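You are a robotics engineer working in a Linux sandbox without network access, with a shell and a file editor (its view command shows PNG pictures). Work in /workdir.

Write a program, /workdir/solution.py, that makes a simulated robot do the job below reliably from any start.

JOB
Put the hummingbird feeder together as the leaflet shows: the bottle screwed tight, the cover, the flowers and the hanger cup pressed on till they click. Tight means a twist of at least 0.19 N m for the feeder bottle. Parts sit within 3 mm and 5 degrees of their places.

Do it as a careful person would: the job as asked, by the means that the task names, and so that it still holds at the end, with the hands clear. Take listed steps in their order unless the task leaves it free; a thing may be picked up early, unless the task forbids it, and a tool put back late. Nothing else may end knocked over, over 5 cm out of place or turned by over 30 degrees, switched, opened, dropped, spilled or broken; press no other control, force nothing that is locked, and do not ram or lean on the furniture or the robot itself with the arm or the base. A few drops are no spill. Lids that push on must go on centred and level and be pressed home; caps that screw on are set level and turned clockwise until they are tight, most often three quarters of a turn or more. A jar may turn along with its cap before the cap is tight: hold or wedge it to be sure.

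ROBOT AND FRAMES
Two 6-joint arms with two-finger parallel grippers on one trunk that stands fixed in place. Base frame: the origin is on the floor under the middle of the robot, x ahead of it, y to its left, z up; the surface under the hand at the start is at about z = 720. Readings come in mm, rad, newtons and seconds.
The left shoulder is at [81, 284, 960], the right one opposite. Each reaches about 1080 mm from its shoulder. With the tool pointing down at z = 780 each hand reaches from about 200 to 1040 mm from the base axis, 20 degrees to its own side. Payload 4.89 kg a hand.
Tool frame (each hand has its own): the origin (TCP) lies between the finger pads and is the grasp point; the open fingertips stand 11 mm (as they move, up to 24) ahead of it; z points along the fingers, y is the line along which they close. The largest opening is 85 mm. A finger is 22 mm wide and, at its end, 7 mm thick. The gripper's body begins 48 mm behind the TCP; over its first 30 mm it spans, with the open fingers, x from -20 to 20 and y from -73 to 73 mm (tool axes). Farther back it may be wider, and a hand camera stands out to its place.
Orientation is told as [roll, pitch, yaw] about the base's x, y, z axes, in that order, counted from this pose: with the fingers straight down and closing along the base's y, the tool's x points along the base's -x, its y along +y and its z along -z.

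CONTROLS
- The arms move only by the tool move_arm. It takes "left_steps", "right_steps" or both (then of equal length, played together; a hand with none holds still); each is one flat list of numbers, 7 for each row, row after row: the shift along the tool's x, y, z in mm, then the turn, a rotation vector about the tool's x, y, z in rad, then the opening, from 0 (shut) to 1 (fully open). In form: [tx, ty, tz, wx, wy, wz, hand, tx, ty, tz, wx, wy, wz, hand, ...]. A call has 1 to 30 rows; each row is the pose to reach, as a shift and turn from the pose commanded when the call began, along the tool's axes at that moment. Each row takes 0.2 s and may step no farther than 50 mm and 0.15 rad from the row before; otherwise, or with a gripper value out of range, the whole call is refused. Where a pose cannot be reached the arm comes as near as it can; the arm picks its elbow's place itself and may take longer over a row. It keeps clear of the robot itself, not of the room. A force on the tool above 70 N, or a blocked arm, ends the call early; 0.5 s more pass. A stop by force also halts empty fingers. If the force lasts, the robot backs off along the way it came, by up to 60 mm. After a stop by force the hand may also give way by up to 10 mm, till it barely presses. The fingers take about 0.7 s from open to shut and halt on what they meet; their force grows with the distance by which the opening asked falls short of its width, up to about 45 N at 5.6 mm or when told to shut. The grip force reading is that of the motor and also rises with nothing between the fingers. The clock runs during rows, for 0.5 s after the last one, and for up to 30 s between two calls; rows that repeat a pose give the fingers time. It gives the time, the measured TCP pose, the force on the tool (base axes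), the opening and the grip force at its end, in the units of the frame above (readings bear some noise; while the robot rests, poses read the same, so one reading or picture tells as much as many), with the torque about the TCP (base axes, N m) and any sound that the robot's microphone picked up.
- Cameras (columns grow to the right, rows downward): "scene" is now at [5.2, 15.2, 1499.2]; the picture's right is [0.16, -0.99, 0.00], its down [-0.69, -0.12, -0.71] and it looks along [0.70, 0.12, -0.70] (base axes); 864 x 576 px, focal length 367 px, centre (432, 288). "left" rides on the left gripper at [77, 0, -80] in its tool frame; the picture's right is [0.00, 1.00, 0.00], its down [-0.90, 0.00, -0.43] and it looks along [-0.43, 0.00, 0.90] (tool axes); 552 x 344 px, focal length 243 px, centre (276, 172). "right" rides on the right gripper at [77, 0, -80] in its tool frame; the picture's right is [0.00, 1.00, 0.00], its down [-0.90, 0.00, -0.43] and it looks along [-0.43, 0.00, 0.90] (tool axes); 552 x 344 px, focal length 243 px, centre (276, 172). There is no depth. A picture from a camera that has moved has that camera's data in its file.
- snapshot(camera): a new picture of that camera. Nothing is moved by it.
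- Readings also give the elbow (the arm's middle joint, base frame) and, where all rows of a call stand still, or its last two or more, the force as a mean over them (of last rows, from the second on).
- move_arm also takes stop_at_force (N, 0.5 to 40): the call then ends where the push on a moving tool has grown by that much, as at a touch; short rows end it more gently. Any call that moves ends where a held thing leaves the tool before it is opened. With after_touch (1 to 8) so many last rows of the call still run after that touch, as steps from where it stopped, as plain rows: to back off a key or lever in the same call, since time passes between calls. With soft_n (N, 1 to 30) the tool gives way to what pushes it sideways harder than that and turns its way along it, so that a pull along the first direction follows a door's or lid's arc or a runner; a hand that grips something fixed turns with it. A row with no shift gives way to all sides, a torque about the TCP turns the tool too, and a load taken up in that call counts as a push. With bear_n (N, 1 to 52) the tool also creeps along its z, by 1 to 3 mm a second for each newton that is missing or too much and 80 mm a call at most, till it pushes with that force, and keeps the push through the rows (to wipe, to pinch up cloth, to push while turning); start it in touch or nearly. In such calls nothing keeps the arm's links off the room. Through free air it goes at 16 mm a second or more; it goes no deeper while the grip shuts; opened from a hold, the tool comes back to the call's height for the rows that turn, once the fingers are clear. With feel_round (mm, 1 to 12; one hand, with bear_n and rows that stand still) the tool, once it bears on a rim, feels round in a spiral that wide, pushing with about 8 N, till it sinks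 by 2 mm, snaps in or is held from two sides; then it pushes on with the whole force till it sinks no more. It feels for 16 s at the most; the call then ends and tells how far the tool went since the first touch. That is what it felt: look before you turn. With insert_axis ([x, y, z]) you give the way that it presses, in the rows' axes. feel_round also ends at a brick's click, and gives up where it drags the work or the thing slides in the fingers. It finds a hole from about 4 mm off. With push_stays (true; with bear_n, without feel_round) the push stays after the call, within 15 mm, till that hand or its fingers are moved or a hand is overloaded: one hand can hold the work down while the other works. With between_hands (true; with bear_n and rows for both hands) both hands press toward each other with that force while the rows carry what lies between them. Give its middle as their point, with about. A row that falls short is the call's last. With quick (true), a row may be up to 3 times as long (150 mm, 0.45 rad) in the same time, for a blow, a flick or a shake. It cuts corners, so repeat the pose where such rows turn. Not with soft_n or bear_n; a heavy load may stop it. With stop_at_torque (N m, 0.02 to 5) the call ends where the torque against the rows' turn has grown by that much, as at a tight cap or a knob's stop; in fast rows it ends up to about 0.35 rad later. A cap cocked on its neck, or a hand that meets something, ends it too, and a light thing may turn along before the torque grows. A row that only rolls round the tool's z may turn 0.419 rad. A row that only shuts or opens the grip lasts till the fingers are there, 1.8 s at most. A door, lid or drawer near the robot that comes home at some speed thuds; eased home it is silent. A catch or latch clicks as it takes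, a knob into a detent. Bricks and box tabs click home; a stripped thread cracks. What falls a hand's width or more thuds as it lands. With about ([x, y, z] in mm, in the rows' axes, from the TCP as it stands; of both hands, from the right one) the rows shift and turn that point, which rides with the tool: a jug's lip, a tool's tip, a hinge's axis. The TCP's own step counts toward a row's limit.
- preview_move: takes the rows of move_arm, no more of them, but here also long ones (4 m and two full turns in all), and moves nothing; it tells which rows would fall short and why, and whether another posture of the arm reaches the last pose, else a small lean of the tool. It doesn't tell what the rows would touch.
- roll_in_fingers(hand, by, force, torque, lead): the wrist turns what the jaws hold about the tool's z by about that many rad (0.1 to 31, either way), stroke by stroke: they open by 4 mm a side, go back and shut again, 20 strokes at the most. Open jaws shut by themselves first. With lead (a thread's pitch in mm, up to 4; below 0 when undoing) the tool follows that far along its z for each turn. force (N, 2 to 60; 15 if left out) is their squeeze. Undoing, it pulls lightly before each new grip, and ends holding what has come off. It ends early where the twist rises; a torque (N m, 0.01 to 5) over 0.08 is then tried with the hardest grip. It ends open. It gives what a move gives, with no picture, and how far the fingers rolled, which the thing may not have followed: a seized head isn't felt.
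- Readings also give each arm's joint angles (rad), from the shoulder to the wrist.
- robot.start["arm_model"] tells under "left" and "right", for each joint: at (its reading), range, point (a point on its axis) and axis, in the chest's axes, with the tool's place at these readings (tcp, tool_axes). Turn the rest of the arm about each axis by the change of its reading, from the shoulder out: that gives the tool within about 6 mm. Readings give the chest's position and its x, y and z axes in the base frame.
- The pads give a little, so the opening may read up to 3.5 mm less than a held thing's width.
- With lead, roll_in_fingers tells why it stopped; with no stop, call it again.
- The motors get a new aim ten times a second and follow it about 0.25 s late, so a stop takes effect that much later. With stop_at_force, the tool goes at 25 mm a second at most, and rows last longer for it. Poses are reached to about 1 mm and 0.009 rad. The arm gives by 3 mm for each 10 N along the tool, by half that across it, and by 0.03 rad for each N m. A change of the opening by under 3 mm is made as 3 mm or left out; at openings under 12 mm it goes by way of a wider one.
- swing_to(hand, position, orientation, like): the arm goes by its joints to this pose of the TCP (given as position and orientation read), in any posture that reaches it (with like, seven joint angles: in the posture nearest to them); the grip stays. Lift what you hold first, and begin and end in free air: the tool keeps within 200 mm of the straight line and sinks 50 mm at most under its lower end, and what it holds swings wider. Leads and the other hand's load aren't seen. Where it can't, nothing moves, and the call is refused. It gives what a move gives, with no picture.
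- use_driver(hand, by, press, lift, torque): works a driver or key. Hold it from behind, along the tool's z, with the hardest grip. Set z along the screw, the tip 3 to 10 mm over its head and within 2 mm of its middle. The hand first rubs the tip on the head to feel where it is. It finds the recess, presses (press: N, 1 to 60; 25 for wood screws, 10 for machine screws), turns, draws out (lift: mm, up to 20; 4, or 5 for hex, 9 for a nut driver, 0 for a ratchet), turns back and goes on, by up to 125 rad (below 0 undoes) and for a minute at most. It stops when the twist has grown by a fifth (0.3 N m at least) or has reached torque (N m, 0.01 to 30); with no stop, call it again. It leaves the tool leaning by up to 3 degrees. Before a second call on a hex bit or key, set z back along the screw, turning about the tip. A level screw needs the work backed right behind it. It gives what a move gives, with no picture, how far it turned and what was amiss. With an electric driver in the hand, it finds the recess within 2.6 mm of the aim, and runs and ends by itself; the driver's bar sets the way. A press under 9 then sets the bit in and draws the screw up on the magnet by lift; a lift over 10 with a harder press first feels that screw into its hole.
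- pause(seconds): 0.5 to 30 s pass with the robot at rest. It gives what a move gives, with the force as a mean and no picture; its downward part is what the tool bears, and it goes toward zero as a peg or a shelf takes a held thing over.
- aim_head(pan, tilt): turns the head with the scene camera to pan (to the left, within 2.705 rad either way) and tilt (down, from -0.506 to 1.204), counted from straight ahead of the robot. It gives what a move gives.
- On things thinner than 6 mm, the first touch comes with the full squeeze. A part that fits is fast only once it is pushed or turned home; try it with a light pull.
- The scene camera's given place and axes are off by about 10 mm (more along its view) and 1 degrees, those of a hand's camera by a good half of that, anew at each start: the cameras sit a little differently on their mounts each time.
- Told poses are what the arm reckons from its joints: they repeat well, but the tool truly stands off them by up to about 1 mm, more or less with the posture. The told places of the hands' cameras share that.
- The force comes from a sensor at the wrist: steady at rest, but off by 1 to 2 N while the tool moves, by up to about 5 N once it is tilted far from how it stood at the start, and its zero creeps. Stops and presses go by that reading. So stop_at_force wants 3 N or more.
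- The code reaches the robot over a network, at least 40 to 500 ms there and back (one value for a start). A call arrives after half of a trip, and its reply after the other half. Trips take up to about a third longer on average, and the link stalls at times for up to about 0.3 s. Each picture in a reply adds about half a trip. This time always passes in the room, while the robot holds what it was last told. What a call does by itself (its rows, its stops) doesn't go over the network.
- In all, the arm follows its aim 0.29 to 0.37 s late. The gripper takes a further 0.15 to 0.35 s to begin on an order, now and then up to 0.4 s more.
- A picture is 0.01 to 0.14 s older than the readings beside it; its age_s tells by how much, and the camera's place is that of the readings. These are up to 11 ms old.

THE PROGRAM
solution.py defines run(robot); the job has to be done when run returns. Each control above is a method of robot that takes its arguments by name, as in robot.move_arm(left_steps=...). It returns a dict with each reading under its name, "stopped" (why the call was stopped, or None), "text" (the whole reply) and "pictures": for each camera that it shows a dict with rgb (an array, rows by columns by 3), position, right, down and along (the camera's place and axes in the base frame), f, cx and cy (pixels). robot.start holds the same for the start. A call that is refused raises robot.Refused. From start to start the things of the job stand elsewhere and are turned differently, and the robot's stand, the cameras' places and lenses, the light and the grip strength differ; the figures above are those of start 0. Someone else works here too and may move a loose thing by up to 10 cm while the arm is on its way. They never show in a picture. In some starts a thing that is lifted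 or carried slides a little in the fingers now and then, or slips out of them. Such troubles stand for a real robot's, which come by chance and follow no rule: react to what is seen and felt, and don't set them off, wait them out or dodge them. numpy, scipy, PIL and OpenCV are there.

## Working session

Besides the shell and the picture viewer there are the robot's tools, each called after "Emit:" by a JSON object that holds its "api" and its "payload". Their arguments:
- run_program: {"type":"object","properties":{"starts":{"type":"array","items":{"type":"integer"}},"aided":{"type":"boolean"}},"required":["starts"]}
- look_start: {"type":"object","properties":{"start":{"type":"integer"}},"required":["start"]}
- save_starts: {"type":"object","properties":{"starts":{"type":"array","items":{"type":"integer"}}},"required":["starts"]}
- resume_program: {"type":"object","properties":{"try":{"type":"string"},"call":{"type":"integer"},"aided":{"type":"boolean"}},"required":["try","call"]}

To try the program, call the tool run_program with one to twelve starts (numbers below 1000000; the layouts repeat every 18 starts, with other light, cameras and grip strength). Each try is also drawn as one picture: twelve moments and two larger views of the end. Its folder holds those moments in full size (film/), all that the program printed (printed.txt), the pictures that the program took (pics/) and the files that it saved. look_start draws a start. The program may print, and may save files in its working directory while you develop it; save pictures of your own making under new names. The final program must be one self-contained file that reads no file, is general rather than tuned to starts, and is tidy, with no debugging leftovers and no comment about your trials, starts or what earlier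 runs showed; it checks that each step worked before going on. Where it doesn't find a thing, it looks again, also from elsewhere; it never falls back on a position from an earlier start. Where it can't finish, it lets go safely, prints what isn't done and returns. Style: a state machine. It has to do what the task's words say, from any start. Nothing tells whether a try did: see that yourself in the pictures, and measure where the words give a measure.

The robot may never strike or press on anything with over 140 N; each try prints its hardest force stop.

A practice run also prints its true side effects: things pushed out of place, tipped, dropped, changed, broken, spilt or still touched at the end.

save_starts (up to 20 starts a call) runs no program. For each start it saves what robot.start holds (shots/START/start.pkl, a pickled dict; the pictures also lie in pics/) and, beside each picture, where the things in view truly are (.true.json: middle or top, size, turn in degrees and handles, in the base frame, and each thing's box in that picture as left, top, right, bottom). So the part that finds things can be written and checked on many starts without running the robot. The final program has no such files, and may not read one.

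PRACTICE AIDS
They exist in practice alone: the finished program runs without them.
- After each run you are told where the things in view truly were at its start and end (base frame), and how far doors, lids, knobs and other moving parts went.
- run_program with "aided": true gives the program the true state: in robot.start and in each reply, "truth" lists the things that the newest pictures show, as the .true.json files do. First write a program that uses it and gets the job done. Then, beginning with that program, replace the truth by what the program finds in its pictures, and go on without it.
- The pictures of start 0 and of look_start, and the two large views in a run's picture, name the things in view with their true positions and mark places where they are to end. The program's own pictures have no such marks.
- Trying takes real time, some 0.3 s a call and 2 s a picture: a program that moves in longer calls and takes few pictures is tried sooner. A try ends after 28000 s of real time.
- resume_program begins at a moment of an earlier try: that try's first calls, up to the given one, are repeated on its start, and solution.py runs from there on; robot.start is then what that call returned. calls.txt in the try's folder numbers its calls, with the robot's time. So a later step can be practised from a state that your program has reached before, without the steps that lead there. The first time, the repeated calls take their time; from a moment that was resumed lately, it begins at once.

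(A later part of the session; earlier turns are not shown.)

```bash
cd /workdir; cat dev/f_job.py
```

```text
# ------------------------------------------------------------------------------------- the job

@dataclass
class Fitting:
    """How a part goes onto the feeder. Heights are those of its foot over the dish's foot."""
    missed: float       # where it is stopped if it is not over its opening
    entered: float      # where it is stopped inside its opening
    seated: float       # where it ends
    play: float         # how far off it may be
    forces: tuple       # pushes to try till it clicks


FITTINGS = {COVER: Fitting(26.0, 22.8, COVER_SEAT, 2.5, (42, 52)),
            FLOWER: Fitting(COVER_SEAT + PLATE_TOP, 23.3, FLOWER_SEAT, 0.9, (20, 30, 42)),
            BOTTLE: Fitting(COVER_SEAT + COLLAR_TOP, BOTTLE_START, BOTTLE_START, 1.8, ()),
            CUP: Fitting(188.0, 182.0, CUP_SEAT, 1.8, (28, 38, 48))}
NUDGES = ((0, 0), (0, 0), (1, 0), (-1, 0), (0, 1), (0, -1))
SURVEY_SHOTS = ((670, 330, 0), (900, 330, 0), (830, 140, -80), (720, 100, 165), (780, 140, 80))
THREAD_PITCH, TIGHT_TORQUE = 4.0, 0.34
MOST_SETBACKS, MOST_STEPS = 24, 300


def around(point, reach):
    return tuple((max(c - reach, low), min(c + reach, high)) for c, (low, high) in zip(point, TABLE_AREA))


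class Job:
    """The state machine. Each state does one step, checks it, and gives the next state."""

    def __init__(self, robot):
        self.link = Link(robot)
        self.arms = [Arm(self.link, name) for name in ("left", "right")]
        self.things = []        # all that stands or lies on the table, but the feeder
        self.feeder = None      # the dish; once the cover is on, its x points to a hole
        self.mounted = []       # the parts on the dish, in its axes
        self.dish_placed = self.tight = False
        self.arm = self.part = self.grasp = None
        self.stray = None       # a part that has to be searched for, where it was last
        self.setbacks = 0

    def run(self):
        state, steps = self.survey, 0
        while state != self.finish and self.setbacks <= MOST_SETBACKS and steps < MOST_STEPS:
            steps += 1
            try:
                state = state()
            except Setback as setback:
                print(f"{state.__name__}: {setback}")
                self.setbacks += 1
                if setback.stray and setback.stray.shape is not DISH:
                    self.stray = setback.stray
                state = self.recover
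        self.finish()

    # ---- what is known

    def count(self, shape):
        return sum(thing.shape is shape for thing in self.mounted)

    def assembly(self):
        if self.feeder is None:
            return []
        return [self.feeder] + [Thing(thing.shape, self.feeder.pose @ thing.pose) for thing in self.mounted]

    def loose_shapes(self):
        return [shape for shape in LOOSE if self.count(shape) < shape.count]

    def other(self, arm):
        return self.arms[arm is self.arms[0]]

    def room(self, arm, *ignored):
        other = self.other(arm)
        return Room([thing for thing in self.things + self.assembly() if thing not in ignored],
                    other.balls(other.joints, other.gap, other.load))

    def unfinished(self):
        steps = [("the cover is not on", self.count(COVER)),
                 (f"{4 - self.count(FLOWER)} flowers are not in", self.count(FLOWER) == 4),
                 ("the bottle is not screwed tight", self.tight),
                 ("the hanger cup is not on", self.count(CUP))]
        return [text for text, done in steps if not done]

    def openings(self, shape):
        """Where the foot of the next part of this shape may end, in the feeder's axes."""
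        taken = [level(thing.pose.p) for thing in self.mounted if thing.shape is shape]
        places = [place for place in (HOLE_PLACES if shape is FLOWER else [np.zeros(3)])
                  if all(length(place - other) > 10 for other in taken)]
        return [place + FITTINGS[shape].seated * Z for place in places]

    def mounting(self, arm, load, gap, turning=0.0):
        """The cost and the best pose in which this arm can bring a held part to its seat."""
        if load.shape is COVER:
            yaws = bearing(self.feeder.pose.x) + (45 + 30 * np.arange(12)) * DEG
        else:
            yaws = np.arange(24) * 15 * DEG
        poses = [pose for place in self.openings(load.shape)
                 for pose in upright_poses(load.pose, self.feeder.pose.outer(place), yaws)]
        return best_placing(arm, load, poses, self.room(arm, self.part), gap, turning)

    def laying(self, arm, load, gap):
        """The cost and the best pose in which this arm can put a held part on the table."""
        room = self.room(arm, self.part)
        if load.shape is DISH:
            places = free_places(room.things, WORK_PLACE, 90)
        else:
            places = free_places(room.things, np.array([680.0, 60 + 200 * arm.side, TABLE]), 45 + load.shape.middle)
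        for place in places[:12:3]:
            poses = (upright_poses(load.pose, place, np.arange(18) * 20 * DEG) if load.shape is DISH
                     else lying_poses(arm, load, place))
            cost, pose = best_placing(arm, load, poses, room, gap)
            if pose is not None:
                return cost, pose
        return np.inf, None

    def plan_grasp(self, arm, turning=0.0):
        def follow_up(grasp):
            load = Thing(self.part.shape, grasp.pose.inverse() @ self.part.pose)
            if grasp.direct and self.part.shape is not DISH:
                cost = self.mounting(arm, load, grasp.width + 8)[0]
                if cost < np.inf:
                    return cost
                grasp.direct = False
                return 30 + self.laying(arm, load, grasp.width + 8)[0]
            return self.laying(arm, load, grasp.width + 8)[0]

        return best_grasp(arm, self.part, self.room(arm, self.part), follow_up, turning)

    # ---- moving and looking

    def travel(self, arm, goal, *ignored):
        if goal is None or length(goal.p - arm.pose.p) > 0.3 or arm.pose.angle_to(goal) > 0.003:
            arm.follow(way(arm, goal, self.room(arm, *ignored)))

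    def park(self, arm):
        goal = Pose((450, 600 * arm.side, 1080), turn(0.3 * arm.side * Z) @ DOWN)
        if length(goal.p - arm.pose.p) > 20:
            self.travel(arm, goal)

    def let_go(self, arm, gap):
        """Opens the fingers and draws the hand back."""
        arm.set_gap(gap)
        arm.load = None
        arm.move(raised(arm, arm.pose.shifted(-30 * arm.pose.z), 0))
        arm.move(raised(arm, arm.pose, arm.pose.p[2] + 45))

    def without_known(self, view):
        """The view without the leaflet, whose drawings look like the parts."""
        return view.without(solids_of(*[thing for thing in self.things if thing.shape is LEAFLET]), 3)

    def without_mounted(self, view, *shapes):
        return view.without(solids_of(*[thing for thing in self.assembly()[1:] if thing.shape in shapes]), 3)

    def track_feeder(self, view, slack=8.0):
        """Follows small moves of the feeder. False if its place is in plain view and it isn't there."""
        below, shape = self.without_mounted(view, BOTTLE, CUP), feeder_shape(self.mounted)
        ways = freedom([slack * X, slack * Y])
        reaches = (int(np.clip(slack * view.scale_at(self.feeder.middle), 4, 12)), 4, 2)
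        fit = fit_outline(below, shape, self.feeder.pose, ways, reaches)
        if fit.seen < 0.15 and self.tight:
            fit = fit_outline(view, BOTTLE, self.feeder.pose.shifted(BOTTLE_SEAT * Z), ways, reaches)
            fit.pose = fit.pose.shifted(-BOTTLE_SEAT * Z)
        elif fit.seen >= 0.15 and fit.support >= 0.35:
            turned = with_details(below, shape, fit.pose, slack)
            kept = fit_outline(below, shape, fit.pose, table_freedom(shape, fit.pose, slack), (3, 2), True)
            fit.pose = (turned if turned.support > kept.support + 0.02 or shape is DISH else kept).pose
        if fit.seen < 0.15:
            return None
        if fit.support >= 0.35:
            self.feeder.pose = fit.pose
        return bool(fit.support >= 0.35)

    def spot_feeder(self, view):
        """Tells whether the feeder shows anywhere round its last place, and takes its new one."""
        found = detect(self.without_known(view), [feeder_shape(self.mounted)], around(self.feeder.middle, 200))
        if found:
            self.move_feeder(found[0].pose)
        return bool(found)

    def move_feeder(self, pose):
        """Takes a new pose of the feeder, with the least turn that looks the same."""
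        period = {0: 60, 1: 90}.get(len(self.mounted), 90 if self.count(FLOWER) == 4 else 360) * DEG
        old = bearing(self.feeder.pose.x)
        self.feeder.pose = Pose(pose.p, turn((old + wrapped(bearing(pose.x) - old, period)) * Z))

    def vantages(self, arm, view, hover, rise):
        """Poses near the hover, from which the camera sees the feeder past the load; the best first."""
        ring = self.feeder.pose.outer(np.vstack([circle(RING_RADIUS, RING_Z), circle(50, 30)]))
        ahead, room = unit(level(hover.x + 2 * hover.z * (abs(hover.z[2]) < 0.8))), self.room(arm)
        options = []
        for back, side in product((0, -60, 60, -120, 120, -180), (0, -70, 70, -135, 135)):
            pose = hover.shifted(back * ahead + side * np.cross(Z, ahead) + (rise + 30 * bool(back or side)) * Z)
            shown = view.shows(view.project((arm.pose @ pose.inverse()).outer(ring))).mean()
            options.append((min(shown, 0.85) - np.hypot(back, side) / 450, pose))
        return [pose for _, pose in sorted(options, key=lambda option: -option[0])
                if pose.p[0] > TABLE_AREA[0][0] + 70 and room.along(arm, [pose], arm.gap, arm.load) > 12]

    def watch_feeder(self, arm, hover):
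        """Measures where the feeder is, with the hand that holds a part; if it has gone, looks from higher up."""
        view = arm.look().without(solids_of(arm.held), 3)
        for rise, choice in ((0, 0), (170, 0), (0, 0), (240, 3), (0, 1)):
            poses = self.vantages(arm, view, hover(), rise)
            if len(poses) > choice:
                self.travel(arm, poses[choice])
                view = self.look_at_load(arm)
                if rise:
                    self.spot_feeder(view)
                elif self.track_feeder(view):
                    return
        raise Setback("the feeder is not where it was")

    def refit(self, view, pose):
        """The part fitted closely from a pose that it is thought to have."""
        shape = self.part.shape
        twins = [thing for thing in self.things + self.assembly()[1:] if thing.shape is shape and thing is not self.part]
        ways = freedom(1.5 * np.eye(3), 0.05 * np.eye(3)) if self.part.propped else table_freedom(shape, pose, 5)
        return fit_outline(view.without(solids_of(*twins)), shape, pose, ways, (8, 3, 2))

    def look_for_part(self, arm, reach):
        """Brings the part and its neighbours up to date. Tells whether the part was seen."""
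        view, part = self.without_known(arm.look()), self.part
        shapes = [DISH] * (part is self.feeder) + self.loose_shapes()
        table = view if part is self.feeder else view.without(solids_of(*self.assembly()), 3)
        found = [thing for thing in detect(table, shapes, around(part.middle, reach))
                 if thing.score > 0.66 or length(thing.middle - part.middle) < 15]
        for known in self.things:
            same = [thing for thing in found if thing.shape is known.shape and known is not part and not known.propped
                    and length(level(thing.middle - known.middle)) < (20 if known.shape is FLOWER else 140)]
            if same:
                found.remove(same[0])
                known.pose = same[0].pose
        fresh = min((thing for thing in found if thing.shape is part.shape and not part.propped),
                    key=lambda thing: length(thing.middle - part.middle), default=None)
        kept = self.refit(view, part.pose)
        if fresh and (len(part.shape.tilts) == 1 or self.refit(view, fresh.pose).support > kept.support + 0.04):
            part.pose = fresh.pose
        elif kept.support > (0.25 if part.propped else 0.5):
            part.pose = kept.pose
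        else:
            return part.propped and kept.seen < 0.3
        return True

    def look_at_load(self, arm):
        """Measures how the part sits between the fingers. Gives the view without it."""
        view = arm.look()
        if not self.grasp.spans(arm.gap):
            raise Setback(f"the {arm.load.shape.name} has twisted between the fingers")
        fit = fit_held(view, arm.load.shape, arm.pose, arm.held.pose)
        if fit.support > 0.5:
            arm.load = Thing(arm.load.shape, arm.pose.inverse() @ fit.pose)
        return view.without(solids_of(arm.held), 3)

    # ---- states

    def survey(self):
        """Looks over the whole table, from the head and with both hands."""
        for arm in self.arms:
            self.park(arm)
        self.link.call("aim_head", pan=0.1, tilt=0.8)
        picture = self.link.call("snapshot", camera="scene")["pictures"]["scene"]
        shapes = [feeder_shape(self.mounted)] + self.loose_shapes()
        hints = detect(View(picture, camera_pose(picture)), [LEAFLET] + shapes)
        self.things = ([thing for thing in self.things if thing.shape is LEAFLET]
                       or [thing for thing in hints if thing.shape is LEAFLET])
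        seen = []
        for arm in self.arms:
            arm.set_gap(FULL_GAP)
            shots = []
            for x, y, roll in SURVEY_SHOTS:
                target = np.array([x + 15 * (self.setbacks % 3), 90 + arm.side * y, TABLE])
                pose = viewpoint(arm, target, 440, self.room(arm), roll * DEG * arm.side)
                if pose is not None:
                    self.travel(arm, pose)
                    shots.append(arm.photograph())
            self.park(arm)
            seen += self.read_survey(arm, shots, shapes)
        things = agreed([view for _, view, _ in seen], [thing for _, _, things in seen for thing in things],
                        [hint for hint in hints if hint.shape is not LEAFLET])
        feeders = [thing for thing in things if thing.shape is shapes[0]]
        if not feeders:
            raise Setback("the dish is not to be seen")
        if self.feeder:
            self.move_feeder(feeders[0].pose)
        self.feeder = self.feeder or feeders[0]
        self.dish_placed |= is_good_place(self.feeder.pose.p, [thing for thing in things if thing is not feeders[0]])
        for shape in shapes[1:]:
            loose = [thing for thing in things if thing.shape is shape and self.feeder.distance(thing.middle[None]) > 0]
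            self.things += loose[:shape.count - self.count(shape)]
        return self.search if self.stray else self.choose

    def read_survey(self, arm, shots, shapes):
        """A hand's pictures as (tool pose, view, things). The first time, they calibrate its camera."""
< truncated lines 292-362 >
...       return self.approach

    def approach(self):
        """Brings the hand over the part and looks again, till what it sees bears out the grasp."""
        arm = self.arm
        for _ in range(4):
            arm.opening = max(self.grasp.opening, 62)
            self.travel(arm, self.grasp.standoff)
            before = self.part.middle
            if not self.look_for_part(arm, 130):
                arm.opening = FULL_GAP
                self.travel(arm, viewpoint(arm, level(before) + TABLE * Z, 380, self.room(arm)))
                if not self.look_for_part(arm, 200):
                    raise Setback(f"the {self.part.shape.name} is not where it was", self.part)
                return self.choose
            self.grasp = self.plan_grasp(arm, turning=6)
            if self.grasp is None:
                return self.choose
            if length(self.grasp.standoff.p - arm.pose.p) < 25 and arm.pose.angle_to(self.grasp.pose) < 0.3:
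                return self.pick
        raise Setback(f"the {self.part.shape.name} does not stay in place", self.part)

    def reach_down(self, arm):
        """Takes the open fingers from the standoff round the part. Tells whether it shows there."""
        grasp, part = self.grasp, self.part
        arm.move(grasp.standoff.toward(grasp.pose, 0.3))
        for _ in range(2):
            if not arm.feel(grasp.pose, 7) or length(arm.pose.p - grasp.pose.p) < 1.5:
                fit = self.refit(arm.look(), part.pose)
                return fit.seen < 0.15 or (fit.support > 0.3 and length(fit.pose.p - part.pose.p) < 6)
        raise Setback(f"the fingers met something on the way to the {part.shape.name}", part)

    def pick(self):
        """Grips the part, lifts it, and measures how it is held."""
        arm, grasp, part = self.arm, self.grasp, self.part
        arm.opening = grasp.opening
        arm.move(grasp.standoff)
        if not self.reach_down(arm):
            before = part.middle
            arm.move(grasp.standoff)
            if not self.look_for_part(arm, 130) or length(part.middle - before) > 3:
                return self.approach
            self.reach_down(arm)
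        arm.set_gap(0)
        if not grasp.spans(arm.gap):
            arm.set_gap(grasp.opening)
            raise Setback(f"the {part.shape.name} is not between the fingers", part)
        pose = arm.pose.inverse() @ part.pose
        off_centre = (grasp.pose.inverse() @ part.pose).p[1] - pose.p[1]
        arm.load = Thing(part.shape, pose.shifted(off_centre * Y))
        self.things = [thing for thing in self.things if thing is not part]
        arm.move(raised(arm, arm.pose, arm.pose.p[2] + 12))
        arm.move(grasp.standoff)
        if part is self.feeder:
            return self.lay_down
        self.look_at_load(arm)
        return self.mount if grasp.direct else self.lay_down

    def lay_down(self):
        """Puts the held thing on a free place: the dish for the work, a part for a better grasp."""
        arm = self.arm
        shape, gap = arm.load.shape, self.grasp.opening
        pose = self.laying(arm, arm.load, gap)[1]
        if pose is None:
            raise Setback(f"there is no place for the {shape.name}")
        tool = pose @ arm.load.pose.inverse()
        self.travel(arm, tool.shifted(35 * Z), self.part)
        arm.feel(tool.shifted((-3 if shape is DISH else -0.5) * Z), 5)
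        thing = Thing(shape, on_table(shape, arm.held.middle, pose.R))
        self.let_go(arm, gap)
        if shape is DISH:
            self.feeder, self.dish_placed = thing, True
        else:
            self.things.append(thing)
        return self.choose

    def line_up(self, arm, tool_at):
        """Brings the held part just over its opening, by what the hand camera shows of both."""
        shape, missed = arm.load.shape, FITTINGS[arm.load.shape].missed
        for _ in range(3):
            self.watch_feeder(arm, lambda: tool_at(missed + 24))
            self.travel(arm, tool_at(missed + 10))
            if self.track_feeder(self.look_at_load(arm), 3.0 if shape is FLOWER else 0.3) is not False:
                return arm.move(tool_at(missed + 4))
        raise Setback(f"the {shape.name} could not be lined up")

    def push_in(self, arm, tool_at):
        """Lowers the held part and presses it home. Tells whether it went in."""
        shape, fitting, clicks = arm.load.shape, FITTINGS[arm.load.shape], self.link.clicks

        def height():
            return arm.held.pose.p[2] - TABLE

        for force in (4, 7):
            if height() > fitting.entered + 1.5:
                arm.feel(tool_at(fitting.entered - 5), force, 2.0)
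        forces = [10] * int(height() > fitting.entered + 1.5 or shape is BOTTLE) + list(fitting.forces)
        for force in forces:
            if self.link.clicks == clicks and (force == 10 or height() < fitting.entered + 5):
                arm.press(force)
        arm.press(2, 6)
        if self.link.clicks > clicks or (shape is BOTTLE and abs(height() - fitting.seated) < 4):
            return True
        if shape is FLOWER and abs(height() - fitting.missed) < 6:
            sight = arm.held.pose.p - (arm.pose @ arm.mount).p
            touching = arm.held.pose.shifted(sight * (fitting.missed - height()) / sight[2])
            arm.load = Thing(shape, arm.pose.inverse() @ touching)
        return False

    def mount(self):
        """Brings the held part into its opening and presses it till it clicks."""
        arm = self.arm
        shape, fitting = arm.load.shape, FITTINGS[arm.load.shape]
        pose = self.mounting(arm, arm.load, self.grasp.width + 8, turning=0.5)[1]
        if pose is None:
            raise Setback(f"the {shape.name} can't be brought to its place from this grasp")
        place = min(self.openings(shape), key=lambda place: length(self.feeder.pose.outer(place) - pose.p))
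        tool = pose @ arm.load.pose.inverse()
        for dx, dy in NUDGES:
            nudge = fitting.play * turn(bearing(tool.y) * Z) @ (dy, dx, 0)

            def tool_at(height):
                upright = turn_onto(tool.R @ arm.load.pose.z, Z) @ tool.R
                foot = self.feeder.pose.outer(level(place) + height * Z) + nudge
                return Pose(foot - upright @ arm.load.pose.p, upright)

            self.line_up(arm, tool_at)
            if self.push_in(arm, tool_at):
                break
            arm.move(tool_at(fitting.missed + 12))
        else:
            raise Setback(f"the {shape.name} did not go in")
        R = turn(bearing(arm.held.pose.x) * Z)
        if shape is COVER:
            self.feeder.pose = Pose(self.feeder.pose.p, R)
        self.mounted.append(Thing(shape, Pose(place, self.feeder.pose.R.T @ R)))
        print(f"the {shape.name} is {'in the collar' if shape is BOTTLE else 'on: it clicked'}")
        self.let_go(arm, self.grasp.width + (10 if shape is FLOWER else 18))
        return self.choose

    def over_bottle(self, arm, height, wrist):
        """The hand pointing down over the bottle, with its last joint at this angle (clockwise less)."""
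        joints = arm.solve(Pose(self.feeder.pose.p + height * Z, DOWN))
        if joints is None:
            return None
        return arm.chain(np.append(joints[:5], wrist * arm.side))[0]

    def measure_bottle(self, arm):
        """Looks down on the standing bottle and takes its height."""
        bottle = next(thing for thing in self.mounted if thing.shape is BOTTLE)
        arm.opening = FULL_GAP
        for wrist in (0.0, 1.5, -1.5):
            self.travel(arm, self.over_bottle(arm, BOTTLE_START + BOTTLE_TOP + 60, wrist))
            view = arm.look()
            if self.track_feeder(view):
                fits = [fit_outline(view, BOTTLE, self.feeder.pose @ Pose(z * Z), freedom([X, Y, 5 * Z]))
                        for z in (BOTTLE_SEAT, BOTTLE_START, COVER_SEAT + COLLAR_TOP)]
                fit = max(fits, key=lambda fit: fit.support)
                if fit.support > 0.45:
                    bottle.pose = Pose((fit.pose.p[2] - TABLE) * Z)
                    return bottle.pose.p[2]
            else:
                self.spot_feeder(view)
        self.mounted.remove(bottle)
        self.tight = False
        raise Setback("the bottle does not stand in the collar")

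    def holding_pose(self, holder, turner):
        """The pose in which shut fingertips press on the cover between two flowers."""
        sweep = [turner.solve(self.over_bottle(turner, BOTTLE_SEAT + 124, wrist)) for wrist in np.linspace(-2.4, 2.4, 9)]
        room = Room(self.room(holder).things, np.vstack([turner.balls(joints, 72) for joints in sweep]))
        options = []
        for k, lean, aside in product(range(4), (40, 34, 46), (0, -15, 15)):
            outward = heading(bearing(self.feeder.pose.x) + (45 + 90 * k) * DEG)
            R = axes_from(-turn(aside * DEG * Z) @ outward * np.sin(lean * DEG) - Z * np.cos(lean * DEG), -Z)
            pose = Pose(self.feeder.pose.p + 51 * outward + (COVER_SEAT + PLATE_TOP) * Z - R @ (11, 0, 24), R)
            clear = room.along(holder, [pose.shifted(12 * Z), pose.shifted(25 * Z - 50 * pose.z)], 0)
            if clear > 3:
                options.append((holder.strain(holder.solve(pose.shifted(12 * Z))) + 40 / clear + abs(aside) / 5
                                + abs(lean - 40) / 5, pose))
        return min(options, key=lambda option: option[0], default=(np.inf, None))

    def screw(self):
        """One hand holds the cover down while the other turns the bottle till the twist says tight."""
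        pairs = [(turner, self.other(turner)) for turner in self.arms
                 if self.over_bottle(turner, BOTTLE_START + BOTTLE_TOP + 60, 0) is not None]
        if not pairs:
            raise Setback("no hand reaches over the bottle")
        turner, holder = min(pairs, key=lambda pair: self.holding_pose(pair[1], pair[0])[0] + (pair[0] is not self.arm))
        self.park(holder)
        height = self.measure_bottle(turner)
        pose = self.holding_pose(holder, turner)[1]
        if pose is None:
            raise Setback("no hand can hold the cover")
        holder.opening = 0
        self.travel(holder, pose.shifted(25 * Z - 50 * pose.z))
        holder.move(pose.shifted(10 * Z))
        holder.feel(pose.shifted(-6 * Z), 5, 2.0)
        if abs(holder.pose.p[2] - pose.p[2]) > 4:
            raise Setback("the holding hand did not meet the cover")
        holder.press(18, push_stays=True)
        self.track_feeder(turner.look())
        torque, turned = self.turn_bottle(turner, height)
        turner.move(turner.pose.shifted(90 * Z))
        holder.move(pose.shifted(10 * Z))
        holder.move(pose.shifted(25 * Z - 50 * pose.z))
        self.park(holder)
        height = self.measure_bottle(turner)
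        print(f"the bottle took {turned / 2 / np.pi:.1f} turns and {torque:.2f} N m; "
              f"it stands {height - BOTTLE_SEAT:+.1f} mm off its seat")
        if torque < TIGHT_TORQUE or height > BOTTLE_SEAT + 3:
            raise Setback("the bottle is not tight")
        self.tight, self.arm = True, turner
        next(thing for thing in self.mounted if thing.shape is BOTTLE).pose = Pose(BOTTLE_SEAT * Z)
        return self.choose

    def turn_bottle(self, arm, height):
        """Turns clockwise, stroke by stroke, going down with the thread. Gives the last twist and the angle."""
        def screwed(angle):
            sink = min(THREAD_PITCH * angle / 2 / np.pi, max(height - BOTTLE_SEAT + 1, 0))
            return arm.pose.turned(turn(-angle * Z), arm.pose.p).shifted(-sink * Z)

        def wrist():
            return arm.joints[5] * arm.side

        turned, twist = 0.0, 0.0
        arm.opening = 72
        arm.follow(swing(arm, arm.pose, self.over_bottle(arm, arm.pose.p[2] - TABLE, 2.3), True))
        if arm.feel(self.over_bottle(arm, height + 124, 2.3), 8):
            raise Setback("the fingers met the bottle's top")
        while turned < 28:
            zero = arm.reading("torque")[2]
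            arm.set_gap(0)
            if abs(arm.gap - 54) > 6:
                raise Setback("the bottle is not between the fingers")
            begin, sunk = wrist(), arm.pose.p[2]
            stiff = twist > 0.1 or arm.play([screwed(angle) for angle in np.arange(1, 31) * 0.14], stop_at_torque=0.1)
            twist = 0.0
            while stiff and twist < TIGHT_TORQUE and wrist() > -2.6:
                arm.play([screwed(0.1 if twist < 0.1 else 0.04 if twist < 0.26 else 0.015)] * 3)
                twist = arm.reading("torque")[2] - zero
            turned += begin - wrist()
            height -= sunk - arm.pose.p[2]
            arm.set_gap(72)
            if twist >= TIGHT_TORQUE:
                break
            arm.follow(swing(arm, arm.pose, self.over_bottle(arm, height + 124, 2.3), True))
        return twist, turned

    def inspect(self):
        """A last look at the feeder from two sides: the flowers and the cup have to show at their places."""
        arm, views = self.arm, []
        arm.opening = FULL_GAP
        for side in (-50, 50):
            self.travel(arm, viewpoint(arm, self.feeder.pose.p + 110 * Z, 330, self.room(arm), side=side * DEG,
                                       leans=(20, 10, 30, 0, -10)))
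            views.append(arm.look())
            if self.track_feeder(views[-1]) is False:
                self.spot_feeder(views[-1])
        for part, thing in list(zip(self.mounted, self.assembly()[1:])):
            if part.shape in (FLOWER, CUP) and max(overlaps(view, part.shape, [thing.pose], 3)[0][0] for view in views) < 0.4:
                self.mounted.remove(part)
                raise Setback(f"the {part.shape.name} is not at its place", thing)
        return self.finish

    def recover(self):
        """After a setback: frees the hands, puts down what they hold, and looks at everything anew."""
        for arm in self.arms:
            if arm.load:
                self.lay_down()
            elif arm.pose.p[2] < 1000:
                arm.set_gap(arm.gap + 12 if arm.gap > 8 and arm.opening == 0 else arm.gap)
                arm.move(raised(arm, arm.pose.shifted(-25 * arm.pose.z), arm.pose.p[2] + 60))
        return self.survey

    def put_away(self, arm):
        """Leaves what the hand holds on a free place, or else on what is under it."""
        try:
            self.lay_down()
        except Setback:
            arm.feel(arm.pose.shifted((TABLE + 20 - arm.pose.p[2]) * Z), 5)
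            self.let_go(arm, arm.gap + 15)

    def finish(self):
        """Puts down what is still held, takes the hands away, and tells what is not done."""
        for arm in self.arms:
            try:
                if arm.load:
                    self.put_away(arm)
                self.park(arm)
            except Setback as setback:
                print(f"finish: {setback}")
        print("not done: " + "; ".join(self.unfinished()) if self.unfinished() else "the feeder is put together")


def run(robot):
    Job(robot).run()
```

```bash
cd /workdir; sed -n 290,365p dev/f_job.py; cat dev/harness.py; cat dev/build.sh
```

```text
    def read_survey(self, arm, shots, shapes):
        """A hand's pictures as (tool pose, view, things). The first time, they calibrate its camera."""
        def sighted():
            views = [arm.view(*shot) for shot in shots]
            for leaflet in self.things if arm.calibrated else ():
                fits = [fit_outline(view, LEAFLET, leaflet.pose, table_freedom(LEAFLET, leaflet.pose, 40),
                                    (24, 12, 5, 2)) for view in views]
                best = max(fits, key=lambda fit: fit.support * min(fit.seen, 0.3))
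                if best.support > 0.6 and best.seen > 0.15:
                    leaflet.pose = best.pose
            return [(shot[1], view, detect(self.without_known(view), shapes)) for shot, view in zip(shots, views)]

        for _ in range(0 if arm.calibrated else 2):
            arm.view(*shots[0])
            tcp = pads_place([shot[0] for shot in shots], arm.mount, arm.wood)
            if tcp is not None:
                arm.mount = arm.mount.shifted(-arm.mount.outer(tcp))
            arm.mount, pairs = fit_mount(arm.mount, sighted(), tcp)
            arm.calibrated = pairs >= 8
        return sighted()

    def search(self):
        """Looks from several sides for a stray part."""
        stray, self.stray = self.stray, None
        shape, near = stray.shape, level(stray.middle) + (TABLE + 25) * Z
        arm = min(self.arms, key=lambda arm: (not arm.calibrated, length(near - arm.base)))
        views = []
        for side in (0, 90, 175, -90):
            pose = viewpoint(arm, near, 330, self.room(arm), side=side * DEG, leans=(15, 5, 25, -5, 35, -15, 45))
            if pose is not None:
                self.travel(arm, pose)
                view = self.without_known(arm.look())
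                self.track_feeder(view)
                views.append(self.without_mounted(view, shape))
        seats = [self.feeder.pose @ Pose(place + 2 * Z) for place in self.openings(shape)]
        for thing in detect_strays(views, shape, near, seats)[:shape.count - self.count(shape)]:
            others = sorted((other for other in self.things if other.shape is shape),
                            key=lambda other: length(other.middle - thing.middle))
            if others and (len(others) + self.count(shape) == shape.count or length(others[0].middle - thing.middle) < 30):
                self.things.remove(others[0])
            self.things.append(thing)
        return self.choose

    def next_shape(self):
        if not self.dish_placed:
            return DISH
        return next((shape for shape in (COVER, FLOWER, BOTTLE, CUP) if self.count(shape) < shape.count), None)

    def choose(self):
        """Decides on the next step in the leaflet's order, and on the part and the hand for it."""
        if self.feeder is None:
            return self.survey
        if self.count(BOTTLE) and not self.tight:
            return self.screw
        shape = self.next_shape()
        if shape is None:
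            return self.inspect
        parts = [thing for thing in self.things + [self.feeder] if thing.shape is shape]
        if not parts:
            raise Setback(f"no {shape.name} is to be seen", Thing(shape, self.feeder.pose))
        plans = []
        pairs = [(part, arm) for part, arm in product(parts, self.arms) if arm.calibrated]
        for self.part, arm in sorted(pairs, key=lambda pair: (not pair[0].propped, length(pair[0].middle - pair[1].base))):
            grasp = self.plan_grasp(arm)
            if grasp:
                plans.append((grasp.cost - 100 * self.part.propped, self.part, arm, grasp))
                if grasp.direct and plans[-1][0] < 20:
                    break
        if not plans:
            raise Setback(f"no hand can take the {shape.name}", self.part)
        _, self.part, self.arm, self.grasp = min(plans, key=lambda plan: plan[0])
        self.park(self.other(self.arm))
        return self.approach

    def approach(self):
        """Brings the hand over the part and looks again, till what it sees bears out the grasp."""


# ==== dev harness
import pickle as _pk, time as _time, traceback as _tb
_LOG=[]; _run=run; _T={}
_NAMES={'feeder dish':'dish','feeder cover':'cover','feeder flower':'flower','feeder bottle':'bottle','hanger cup':'cup'}
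_call=Link.call
def _logged(self,control,**a):
    rep=_call(self,control,**a)
    _T['n']=_T.get('n',0)+1
    extra=[l for l in rep['text'].split('\n') if l.strip() and not l.startswith(('clock','left_','right_','chest','head','left joints','right joints','stopped in'))]
    if control=='snapshot':
        _T['truth']=rep.get('truth')
        _LOG.append(dict(n=_T['n'],cam=a['camera'],pic=rep['pictures'][a['camera']],truth=rep.get('truth'),tag=_T.get('state'),
            read={k:v for k,v in self.readings.items() if k.startswith(('left_','right_'))},notes=[]))
    else:
        h='left' if 'left_steps' in a else 'right'
        r=self.readings
        opts={k:v for k,v in a.items() if not k.endswith('steps') and k!='insert_axis'}
        _F.write(f"{_T['n']} t{r['clock']} {control} {h} n{len(a.get(h+'_steps',[]))//7} {opts} p{r[h+'_position']} F{r[h+'_contact_force']} Tz{r[h+'_torque'][2]} gap{r[h+'_finger_gap']} {(rep['stopped'] or '')[:70]} {extra or ''}\n"); _F.flush()
    return rep
Link.call=_logged
def _dbg(*a):
    _F.write('   # '+' '.join(str(x) for x in a)+'\n'); _F.flush()
def _cmp(t):
    n=t.shape.name
    c=t.pose.p+t.pose.z*{'dish':13,'cover':16.5,'flower':12,'bottle':80,'cup':29.5,'flower block':9,'bottle block':12,'dish with cover':35.8}.get(t.shape.name,0)
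    s=f"{t.shape.name} {c.round(0)} tilt{t.tilt/DEG:.1f} s{t.score:.2f}"
    T=[T for T in _T.get('truth') or [] if _NAMES.get(T['name'],T['name'])==n]
    if T:
        T=min(T,key=lambda T:length(c-T['centre'])); s+=f" ERR{(c-T['centre']).round(1)} truetilt{T['tilt']}"
    if _LOG: _LOG[-1]['notes'].append((t.shape.name,t.pose.p,t.pose.R))
    return s
_detect=detect
def detect(view,shapes,area=TABLE_AREA):
    r=_detect(view,shapes,area)
    if _T.get('state')!='survey':
        _LOG[-1]['camera']=(view.camera.p,view.camera.R)
        for t in r: _dbg('pic',len(_LOG)-1,'det',_cmp(t))
    return r
_fit_held=fit_held
def fit_held(view,shape,tool,expected,*a,**k):
    f=_fit_held(view,shape,tool,expected,*a,**k); _LOG[-1]['camera']=(view.camera.p,view.camera.R)
    _LOG[-1]['expected']=(shape.name,expected.p,expected.R)
    _dbg('pic',len(_LOG)-1,'held',_cmp(Thing(shape,f.pose,f.support)),f'seen{f.seen:.2f} surp{f.surprise:.1f} dfoot',((f.pose.p-expected.p)@tool.R).round(1),'dang',round(angle_between(f.pose.z,expected.z)/DEG,1),'foot',f.pose.p.round(1))
    _T['foot']=(f.pose.p,tool,shape)
    return f
def _wrap(name):
    f=getattr(Job,name)
    def g(self,*a,**k):
        _T['state']=name; _dbg('STATE',name,f'cpu{_time.process_time():.0f}')
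        r=f(self,*a,**k)
        if name=='survey':
            _T['truth']=[T for e in _LOG for T in e['truth'] or []]
            for t in self.things: _dbg('map',_cmp(t))
            for arm in self.arms: _dbg('mount',arm.name,arm.mount.p.round(2),turn_vector(arm.mount.R).round(4))
        return r
    g.__name__=name
    setattr(Job,name,g)
for _n in Job.STATES if hasattr(Job,'STATES') else ('survey','search','choose','approach','pick','lay_down','mount','screw','inspect','recover','finish'):
    if hasattr(Job,_n): _wrap(_n)
def _off(job):
    if not _T.get('foot'): return ''
    p,tool,shape=_T.pop('foot'); hs=job.feeder.pose.outer(np.array(HOLE_PLACES if shape is FLOWER else [0*X]))
    d=min((level(p-h) for h in hs),key=length); a=unit(level(tool.x))
    return f'off x{d@a:.2f} y{d@np.cross(Z,a):.2f} z{p[2]-TABLE:.1f}'
_see=Job.track_feeder
def _track(self,view,*a,**k):
    r=_see(self,view,*a,**k); _LOG[-1]['camera']=(view.camera.p,view.camera.R)
    _dbg('pic',len(_LOG)-1,'feeder',r,_cmp(self.feeder),f'yaw{bearing(self.feeder.pose.x)/DEG:.1f}',_off(self)); return r
Job.track_feeder=_track
def run(robot):
    global _F
    _F=open('trace.txt','w')
    import builtins; _p=builtins.print
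    globals()['print']=lambda *a:(_p(*a),_dbg('PRINT',*a))
    try: _run(robot)
    except Exception: _p(_tb.format_exc()[-900:]); _dbg(_tb.format_exc())
    finally: _pk.dump(_LOG,open('log.pkl','wb'))
MOST_SETBACKS=5
#!/bin/bash
# build.sh [dev]  -> solution.py
cd /workdir; cat dev/[a-f]_*.py > solution.py
[ "$1" = dev ] && cat dev/harness.py >> solution.py
python3 -c "import ast;ast.parse(open('solution.py').read())" && wc -l solution.py
```

```bash
cd /workdir; cat dev/c_vision.py | sed -n 1,300p
```

```text
# -------------------------------------------------------------------------------------- vision

TINT_LEVEL = {"red": 0.6, "yellow": 0.42, "clear": 0.22, "white": 0.3}
LEAST_STEP = {"red": 0.25, "yellow": 0.2, "clear": 0.1, "white": 0.15, "dark": 0.12, "hole": 0.2, "black": 0.3}
EDGE_NOISE = 0.35


def sample(image, pixels):
    flat = pixels.reshape(1, -1, 2).astype(np.float32)
    pieces = [cv2.remap(image, flat[:, k:k + 30000], None, cv2.INTER_LINEAR,
                        borderMode=cv2.BORDER_REPLICATE)[0] for k in range(0, flat.shape[1], 30000)]
    return np.concatenate(pieces).reshape(pixels.shape[:-1] + image.shape[2:])


def paint(canvas, pixels, value=1):
    hull = cv2.convexHull(np.clip(pixels, -9000, 9000).astype(np.float32))
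    cv2.fillConvexPoly(canvas, np.round(hull * 16).astype(np.int32), value, shift=4)


class View:
    """A picture with its camera's pose, and colour maps measured against the table's wood."""

    def __init__(self, picture, camera, wood=None):
        self.rgb = picture["rgb"].astype(np.float32)
        self.camera, self.focal = camera, picture["f"]
        self.centre = np.array([picture["cx"], picture["cy"]]) - 0.5
        self.size = np.array(self.rgb.shape[1::-1])
        self.hidden = np.zeros(self.rgb.shape[:2], np.float32)
        r, g, b = np.log(cv2.GaussianBlur(self.rgb, (0, 0), 0.7) + 8).transpose(2, 0, 1)
        if wood is None:
            pixels = self.project(corners(np.arange(500, 1000, 10), np.arange(-350, 600, 10), [TABLE]))
            pixels = pixels[self.shows(pixels)]
            wood = [np.median(sample(channel, pixels)) for channel in (r - g, b - g, g)]
        self.wood = wood
        warm, blue, bright = r - g - wood[0], b - g - wood[1], g - wood[2]
        grey = np.minimum(blue - warm, 0.6)
        self.maps = {"red": np.minimum(warm, 1.3),
                     "yellow": np.minimum(-blue - 1.5 * np.maximum(warm, 0), 1.0),
                     "clear": grey + np.minimum(bright + 0.6, 0),
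                     "white": grey + np.minimum(bright + 0.5, 0),
                     "black": grey - 0.5 * bright,
                     "dark": -r,
                     "hole": -np.log(np.maximum(np.exp(r) - np.exp(g), 0) + 25)}

    def project(self, points):
        own = self.camera.inner(points)
        return self.centre + self.focal * own[..., :2] / np.maximum(own[..., 2:], 5.0)

    def scale_at(self, point):
        """Pixels to the millimetre."""
        return self.focal / max(self.camera.inner(point)[2], 20.0)

    def rays(self, pixels):
        flat = (pixels - self.centre) / self.focal
        return np.concatenate([flat, np.ones(flat.shape[:-1] + (1,))], axis=-1)

    def point_at(self, pixel, z):
        ray = self.camera.R @ self.rays(pixel)
        return self.camera.p + ray * (z - self.camera.p[2]) / min(ray[2], -0.05)

    def shows(self, pixels, border=3):
        inside = np.all((pixels > border) & (pixels < self.size - 1 - border), axis=-1)
        return inside & (sample(self.hidden, pixels) < 0.5)

    def without(self, solids, margin=2):
        """The same view, blind wherever these solids appear."""
        cover = np.zeros_like(self.hidden)
        for solid in solids:
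            ahead = solid[self.camera.inner(solid)[:, 2] > 10]
            if len(ahead) > 2:
                paint(cover, self.project(ahead))
        grown = cv2.dilate(cover, cv2.getStructuringElement(cv2.MORPH_ELLIPSE, (2 * margin + 1,) * 2))
        view = object.__new__(View)
        view.__dict__ = dict(self.__dict__, hidden=np.maximum(self.hidden, grown))
        return view

    def mask(self, tint):
        return np.clip((self.maps[tint] / TINT_LEVEL[tint] - 1) * 2 + 0.5, 0, 1) * (1 - self.hidden)


def solids_of(*things):
    return [thing.pose.outer(solid) for thing in things for solid in thing.shape.solids]


def outline(view, solids, pose):
    """Points (own axes) on the outline of a union of convex solids, and their normals in the picture."""
    hulls = []
    for solid in solids:
        pixels = view.project(pose.outer(solid))
        order = cv2.convexHull(pixels.astype(np.float32), returnPoints=False)[:, 0]
        sides = np.roll(pixels[order], -1, axis=0) - pixels[order]
        hulls.append((solid[order], pixels[order], length(sides), unit(sides[:, ::-1] * (1, -1))))
    points, normals = [], []
    for hull in hulls:
        corner, _, lengths, normal = hull
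        along = np.concatenate([[0], np.cumsum(lengths)])
        steps = np.linspace(0, along[-1], int(np.clip(along[-1] / 2.5, 16, 160)), endpoint=False)
        k = np.minimum(np.searchsorted(along, steps, "right") - 1, len(corner) - 1)
        share = (steps - along[k]) / (lengths[k] + 1e-9)
        own = corner[k] + share[:, None] * (np.roll(corner, -1, axis=0)[k] - corner[k])
        pixels, free = view.project(pose.outer(own)), np.ones(len(k), bool)
        for other in hulls:
            if other is not hull:
                free &= (pixels @ other[3].T - np.sum(other[1] * other[3], axis=1)).max(axis=1) > 0.7
        points.append(own[free])
        normals.append(normal[k][free])
    return np.vstack(points), np.vstack(normals)


def find_edges(view, tint, pixels, normals, reach):
    """Where, along each normal, the tint falls off; nan where it doesn't."""
    offsets = np.arange(-reach - 3, reach + 3.1, 0.5)
    profile = sample(view.maps[tint], pixels[:, None] + offsets[:, None] * normals[:, None])
    total = np.concatenate([np.zeros((len(pixels), 1)), np.cumsum(profile, axis=1)], axis=1)
    mean = (total[:, 5:] - total[:, :-5]) / 5
    fall = mean[:, :-6] - mean[:, 6:]
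    offsets = offsets[5:-5]
    best = np.argmax(np.minimum(fall, 4 * LEAST_STEP[tint] + 0.2 * fall)
                     * (1 - 0.4 * (offsets / (reach + 1)) ** 2), axis=1)
    found = fall[np.arange(len(best)), best] > LEAST_STEP[tint]
    edge, near = offsets[best], np.linspace(-2.5, 2.5, 11)
    for _ in range(2):
        colours = sample(view.rgb, pixels[:, None] + (edge[:, None] + near)[..., None] * normals[:, None])
        outer = colours[:, -2:].mean(axis=1, keepdims=True)
        contrast = colours[:, :2].mean(axis=1, keepdims=True) - outer
        inside = np.sum((colours - outer) * contrast, axis=2) / (np.sum(contrast ** 2, axis=2) + 1e-6)
        edge = edge + 5.5 * (np.clip(inside, 0, 1).mean(axis=1) - 0.5)
    return np.where(found & view.shows(pixels + edge[:, None] * normals), edge, np.nan)


def freedom(shifts=(), turns=()):
    """Ways in which a pose may be wrong, each a vector as long as its likely error."""
    return np.array([[*v, 0, 0, 0] for v in shifts] + [[0, 0, 0, *v] for v in turns], float).T


@dataclass
class Fit:
    pose: Pose
    support: float      # share of the visible outline that lies on an edge
    seen: float         # share of the outline that is visible
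    surprise: float     # how far the pose moved, in likely errors


class Edges:
    """Points on a shape's outline in a view, each with the edge of the picture that it should lie on."""

    def __init__(self, view, shape, pose, reach, details):
        curves = [] if shape.tint == "dark" else [(shape.tint, shape.solids)]
        curves += [(shape.tint, [ring]) for ring in shape.rings if view.scale_at(pose.p) > 0.7]
        curves += [("hole" if shape.tint == "red" else "dark", [rim]) for rim in shape.holes if details]
        curves += [("yellow", solids_of(Thing(FLOWER, flower))) for flower in shape.flowers if details]
        self.view, self.whole, rows = view, 0, [np.zeros((0, 6))]
        for tint, solids in curves:
            own, normals = outline(view, solids, pose)
            pixels = view.project(pose.outer(own))
            self.whole += len(own)
            shown = view.shows(pixels)
            if shown.any():
                own, normals, pixels = own[shown], normals[shown], pixels[shown]
                targets = np.sum(pixels * normals, axis=1) + find_edges(view, tint, pixels, normals, reach)
                rows.append(np.column_stack([own, normals, targets]))
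        rows = np.vstack(rows)
        self.visible, rows = len(rows), rows[np.isfinite(rows[:, 5])]
        self.points, self.normals, self.targets = rows[:, :3], rows[:, 3:5], rows[:, 5]

    def misses(self, pose):
        return np.sum(self.view.project(pose.outer(self.points)) * self.normals, axis=1) - self.targets

    def slopes(self, pose, pivot):
        """How the misses change with a shift, and with a turn about the pivot."""
        world, camera = pose.outer(self.points), self.view.camera
        own = camera.inner(world)
        slope = np.column_stack([self.normals, -np.sum(self.normals * own[:, :2], axis=1) / own[:, 2]])
        slope = slope * self.view.focal / own[:, 2:] @ camera.R.T
        return np.hstack([slope, np.cross(world - pivot, slope)])


def fit_jointly(views, shape, pose, ways, reaches=(6, 3, 2, 2), details=False):
    """Moves a pose in the given ways till the shape's outline lies on edges of the pictures."""
    start, pivot, amounts = pose, pose.p + shape.middle * pose.z, np.zeros(ways.shape[1])
    for reach in reaches:
        edges = [Edges(view, shape, pose, reach, details) for view in views]
        visible = sum(each.visible for each in edges)
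        seen = visible / max(sum(each.whole for each in edges), 1)
        edges = [each for each in edges if len(each.points) >= 6]
        if not edges:
            return Fit(start, 0.0, seen, 0.0)
        for softness in (reach / 2, reach / 3, reach / 4):
            misses = np.concatenate([each.misses(pose) for each in edges])
            jacobian = np.vstack([each.slopes(pose, pose.p + shape.middle * pose.z) for each in edges]) @ ways
            weight = min(1.0, 40 * len(edges) / len(misses)) / EDGE_NOISE ** 2 / (1 + (misses / softness) ** 2)
            amounts -= np.linalg.solve(jacobian.T * weight @ jacobian + np.eye(len(amounts)),
                                       jacobian.T @ (weight * misses) + amounts)
            turns = [turn(vector) for vector in (ways[3:] * amounts).T if vector.any()]
            pose = start.turned(reduce(np.matmul, turns, np.eye(3)), pivot).shifted(ways[:3] @ amounts)
    support = sum(np.exp(-(each.misses(pose) / 1.2) ** 2).sum() for each in edges) / visible
    return Fit(pose, support, seen, length(amounts))


def fit_outline(view, *arguments, **options):
    return fit_jointly([view], *arguments, **options)


def overlaps(view, shape, poses, slack):
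    """For each pose: how well its silhouette covers a patch of the tint, at the best shift near by."""
    middle = poses[0].p + shape.middle * poses[0].z
    centre, scale = view.project(middle), view.scale_at(middle)
    zoom = 9.0 / (shape.radius * scale)
    extent = max(np.abs(view.project(pose.outer(solid)) - centre).max()
                 for pose in poses for solid in shape.solids)
    half, play = int(min(extent * zoom, 70)) + 5, int(slack * scale * zoom)
    to_window = np.hstack([zoom * np.eye(2), (half + play - zoom * centre)[:, None]])
    mask, known = (cv2.warpAffine(cv2.GaussianBlur(image, (0, 0), max(0.4 / zoom, 0.3)), to_window,
                                  (2 * (half + play) + 1,) * 2)
                   for image in (view.mask(shape.tint), 1 - view.hidden))
    results = []
    for pose in poses:
        fine = np.zeros((4 * (2 * half + 1),) * 2, np.float32)
        for solid in shape.solids:
            paint(fine, ((view.project(pose.outer(solid)) - centre) * zoom + half) * 4 + 1.5)
        body = cv2.resize(fine, (2 * half + 1,) * 2, interpolation=cv2.INTER_AREA)
        around = cv2.dilate(body, cv2.getStructuringElement(cv2.MORPH_ELLIPSE, (9, 9))) - body
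        common, stray, area = (cv2.matchTemplate(image, kernel, cv2.TM_CCORR)
                               for image, kernel in ((mask, body), (mask, around), (known, body)))
        share = common / (np.maximum(area, 0.75 * body.sum()) + stray + 1e-6)
        row, column = np.unravel_index(np.argmax(share), share.shape)
        own = pose.p + shape.middle * pose.z
        moved = view.point_at(view.project(own) + (np.array([column, row]) - play) / zoom, own[2])
        results.append((float(share[row, column]), pose.shifted(moved - own)))
    return results


def top_view(view, image, z, step, area):
    """An image as seen from straight above on the plane at this height, and its pixels' places."""
    xs, ys = (np.arange(low, high, step) for low, high in area)
    places = np.stack([*np.meshgrid(xs, ys, indexing="ij"), np.full((len(xs), len(ys)), z)], axis=-1)
    pixels = view.project(places)
    return sample(image, pixels), view.shows(pixels, 0), places


def peaks(response, least, spacing, most):
    highest = cv2.dilate(response, np.ones((spacing, spacing)))
    found = np.argwhere((response == highest) & (response > least))
    chosen = []
    for index in found[np.argsort(-response[tuple(found.T)])]:
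        if all(np.abs(index - other).max() > spacing / 2 for other in chosen):
            chosen.append(tuple(index))
        if len(chosen) == most:
            break
    return chosen


def table_freedom(shape, pose, slack=20.0):
    lying = abs(pose.z[2]) < 0.98
    turns = [0.4 * Z] * bool(lying or shape.holes or shape.flowers) + [0.4 * pose.z] * (shape is FLOWER)
    return freedom([slack * X, slack * Y], turns)


def with_hole_yaw(view, shape, pose):
    """The pose turned, by as little as will do, till holes fall on dark spots and flowers on yellow ones."""
    yaws = np.arange(-180, 180) * DEG if shape.flowers else np.arange(-45, 45) * DEG
    turns = np.array([pose.R @ turn(yaw * Z) for yaw in yaws])
    evidence = -0.1 * np.abs(yaws)
    for rim in shape.holes:
        pixels = view.project(pose.p + (rim + rim.mean(axis=0)) / 2 @ turns.transpose(0, 2, 1))
        dark = sample(view.maps["hole"], pixels)
        evidence += np.mean(np.clip(dark - np.median(dark), 0, 0.8) * view.shows(pixels), axis=1)
    for flower in shape.flowers:
        pixels = view.project(pose.p + flower.outer(circle(10, 23, count=16)) @ turns.transpose(0, 2, 1))
        evidence += np.mean(sample(view.mask("yellow"), pixels), axis=1)
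    return Pose(pose.p, turns[np.argmax(evidence)])


def with_spoke_yaw(view, pose):
    """The dish's pose turned so that a spoke lies along its x."""
    yaws = np.arange(-30, 30) * DEG
    points = np.array([[r * heading(yaw + k * 60 * DEG) + RING_Z * Z for k in range(6) for r in (65, 69, 73)]
                       for yaw in yaws])
    pixels = view.project(pose.outer(points))
    red = sample(view.maps["red"], pixels) * view.shows(pixels)
    profile = np.convolve(np.tile(red.sum(axis=1), 3), np.hanning(9), "same")[len(yaws):2 * len(yaws)]
    return Pose(pose.p, pose.R @ turn(yaws[np.argmax(profile)] * Z))


def with_details(view, shape, pose, slack=20.0):
    """The dish or the cover fitted closely, with its turn from the spokes or holes."""
    pose = with_spoke_yaw(view, pose) if shape is DISH else with_hole_yaw(view, shape, pose)
    return fit_outline(view, shape, pose, table_freedom(shape, pose, slack), (2, 2), True)


def detect_feeder(view, shape, area):
    """The dish, whatever sits on it, is found by its perch ring: a thin red line."""
    step = 2.5
    top, shown, places = top_view(view, view.maps["red"], TABLE + RING_Z, step,
                                  [(low - 90, high + 90) for low, high in area])
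    lines = np.clip((top - cv2.GaussianBlur(top, (0, 0), 3)) / 0.12, 0, 1) * shown
    radii = step * np.hypot(*np.mgrid[-36:37, -36:37])
    ring = (np.abs(radii - RING_RADIUS) < 2.2).astype(np.float32)
    response = cv2.filter2D(lines.astype(np.float32), -1, ring / ring.sum(), borderType=cv2.BORDER_CONSTANT)
    things = []
```

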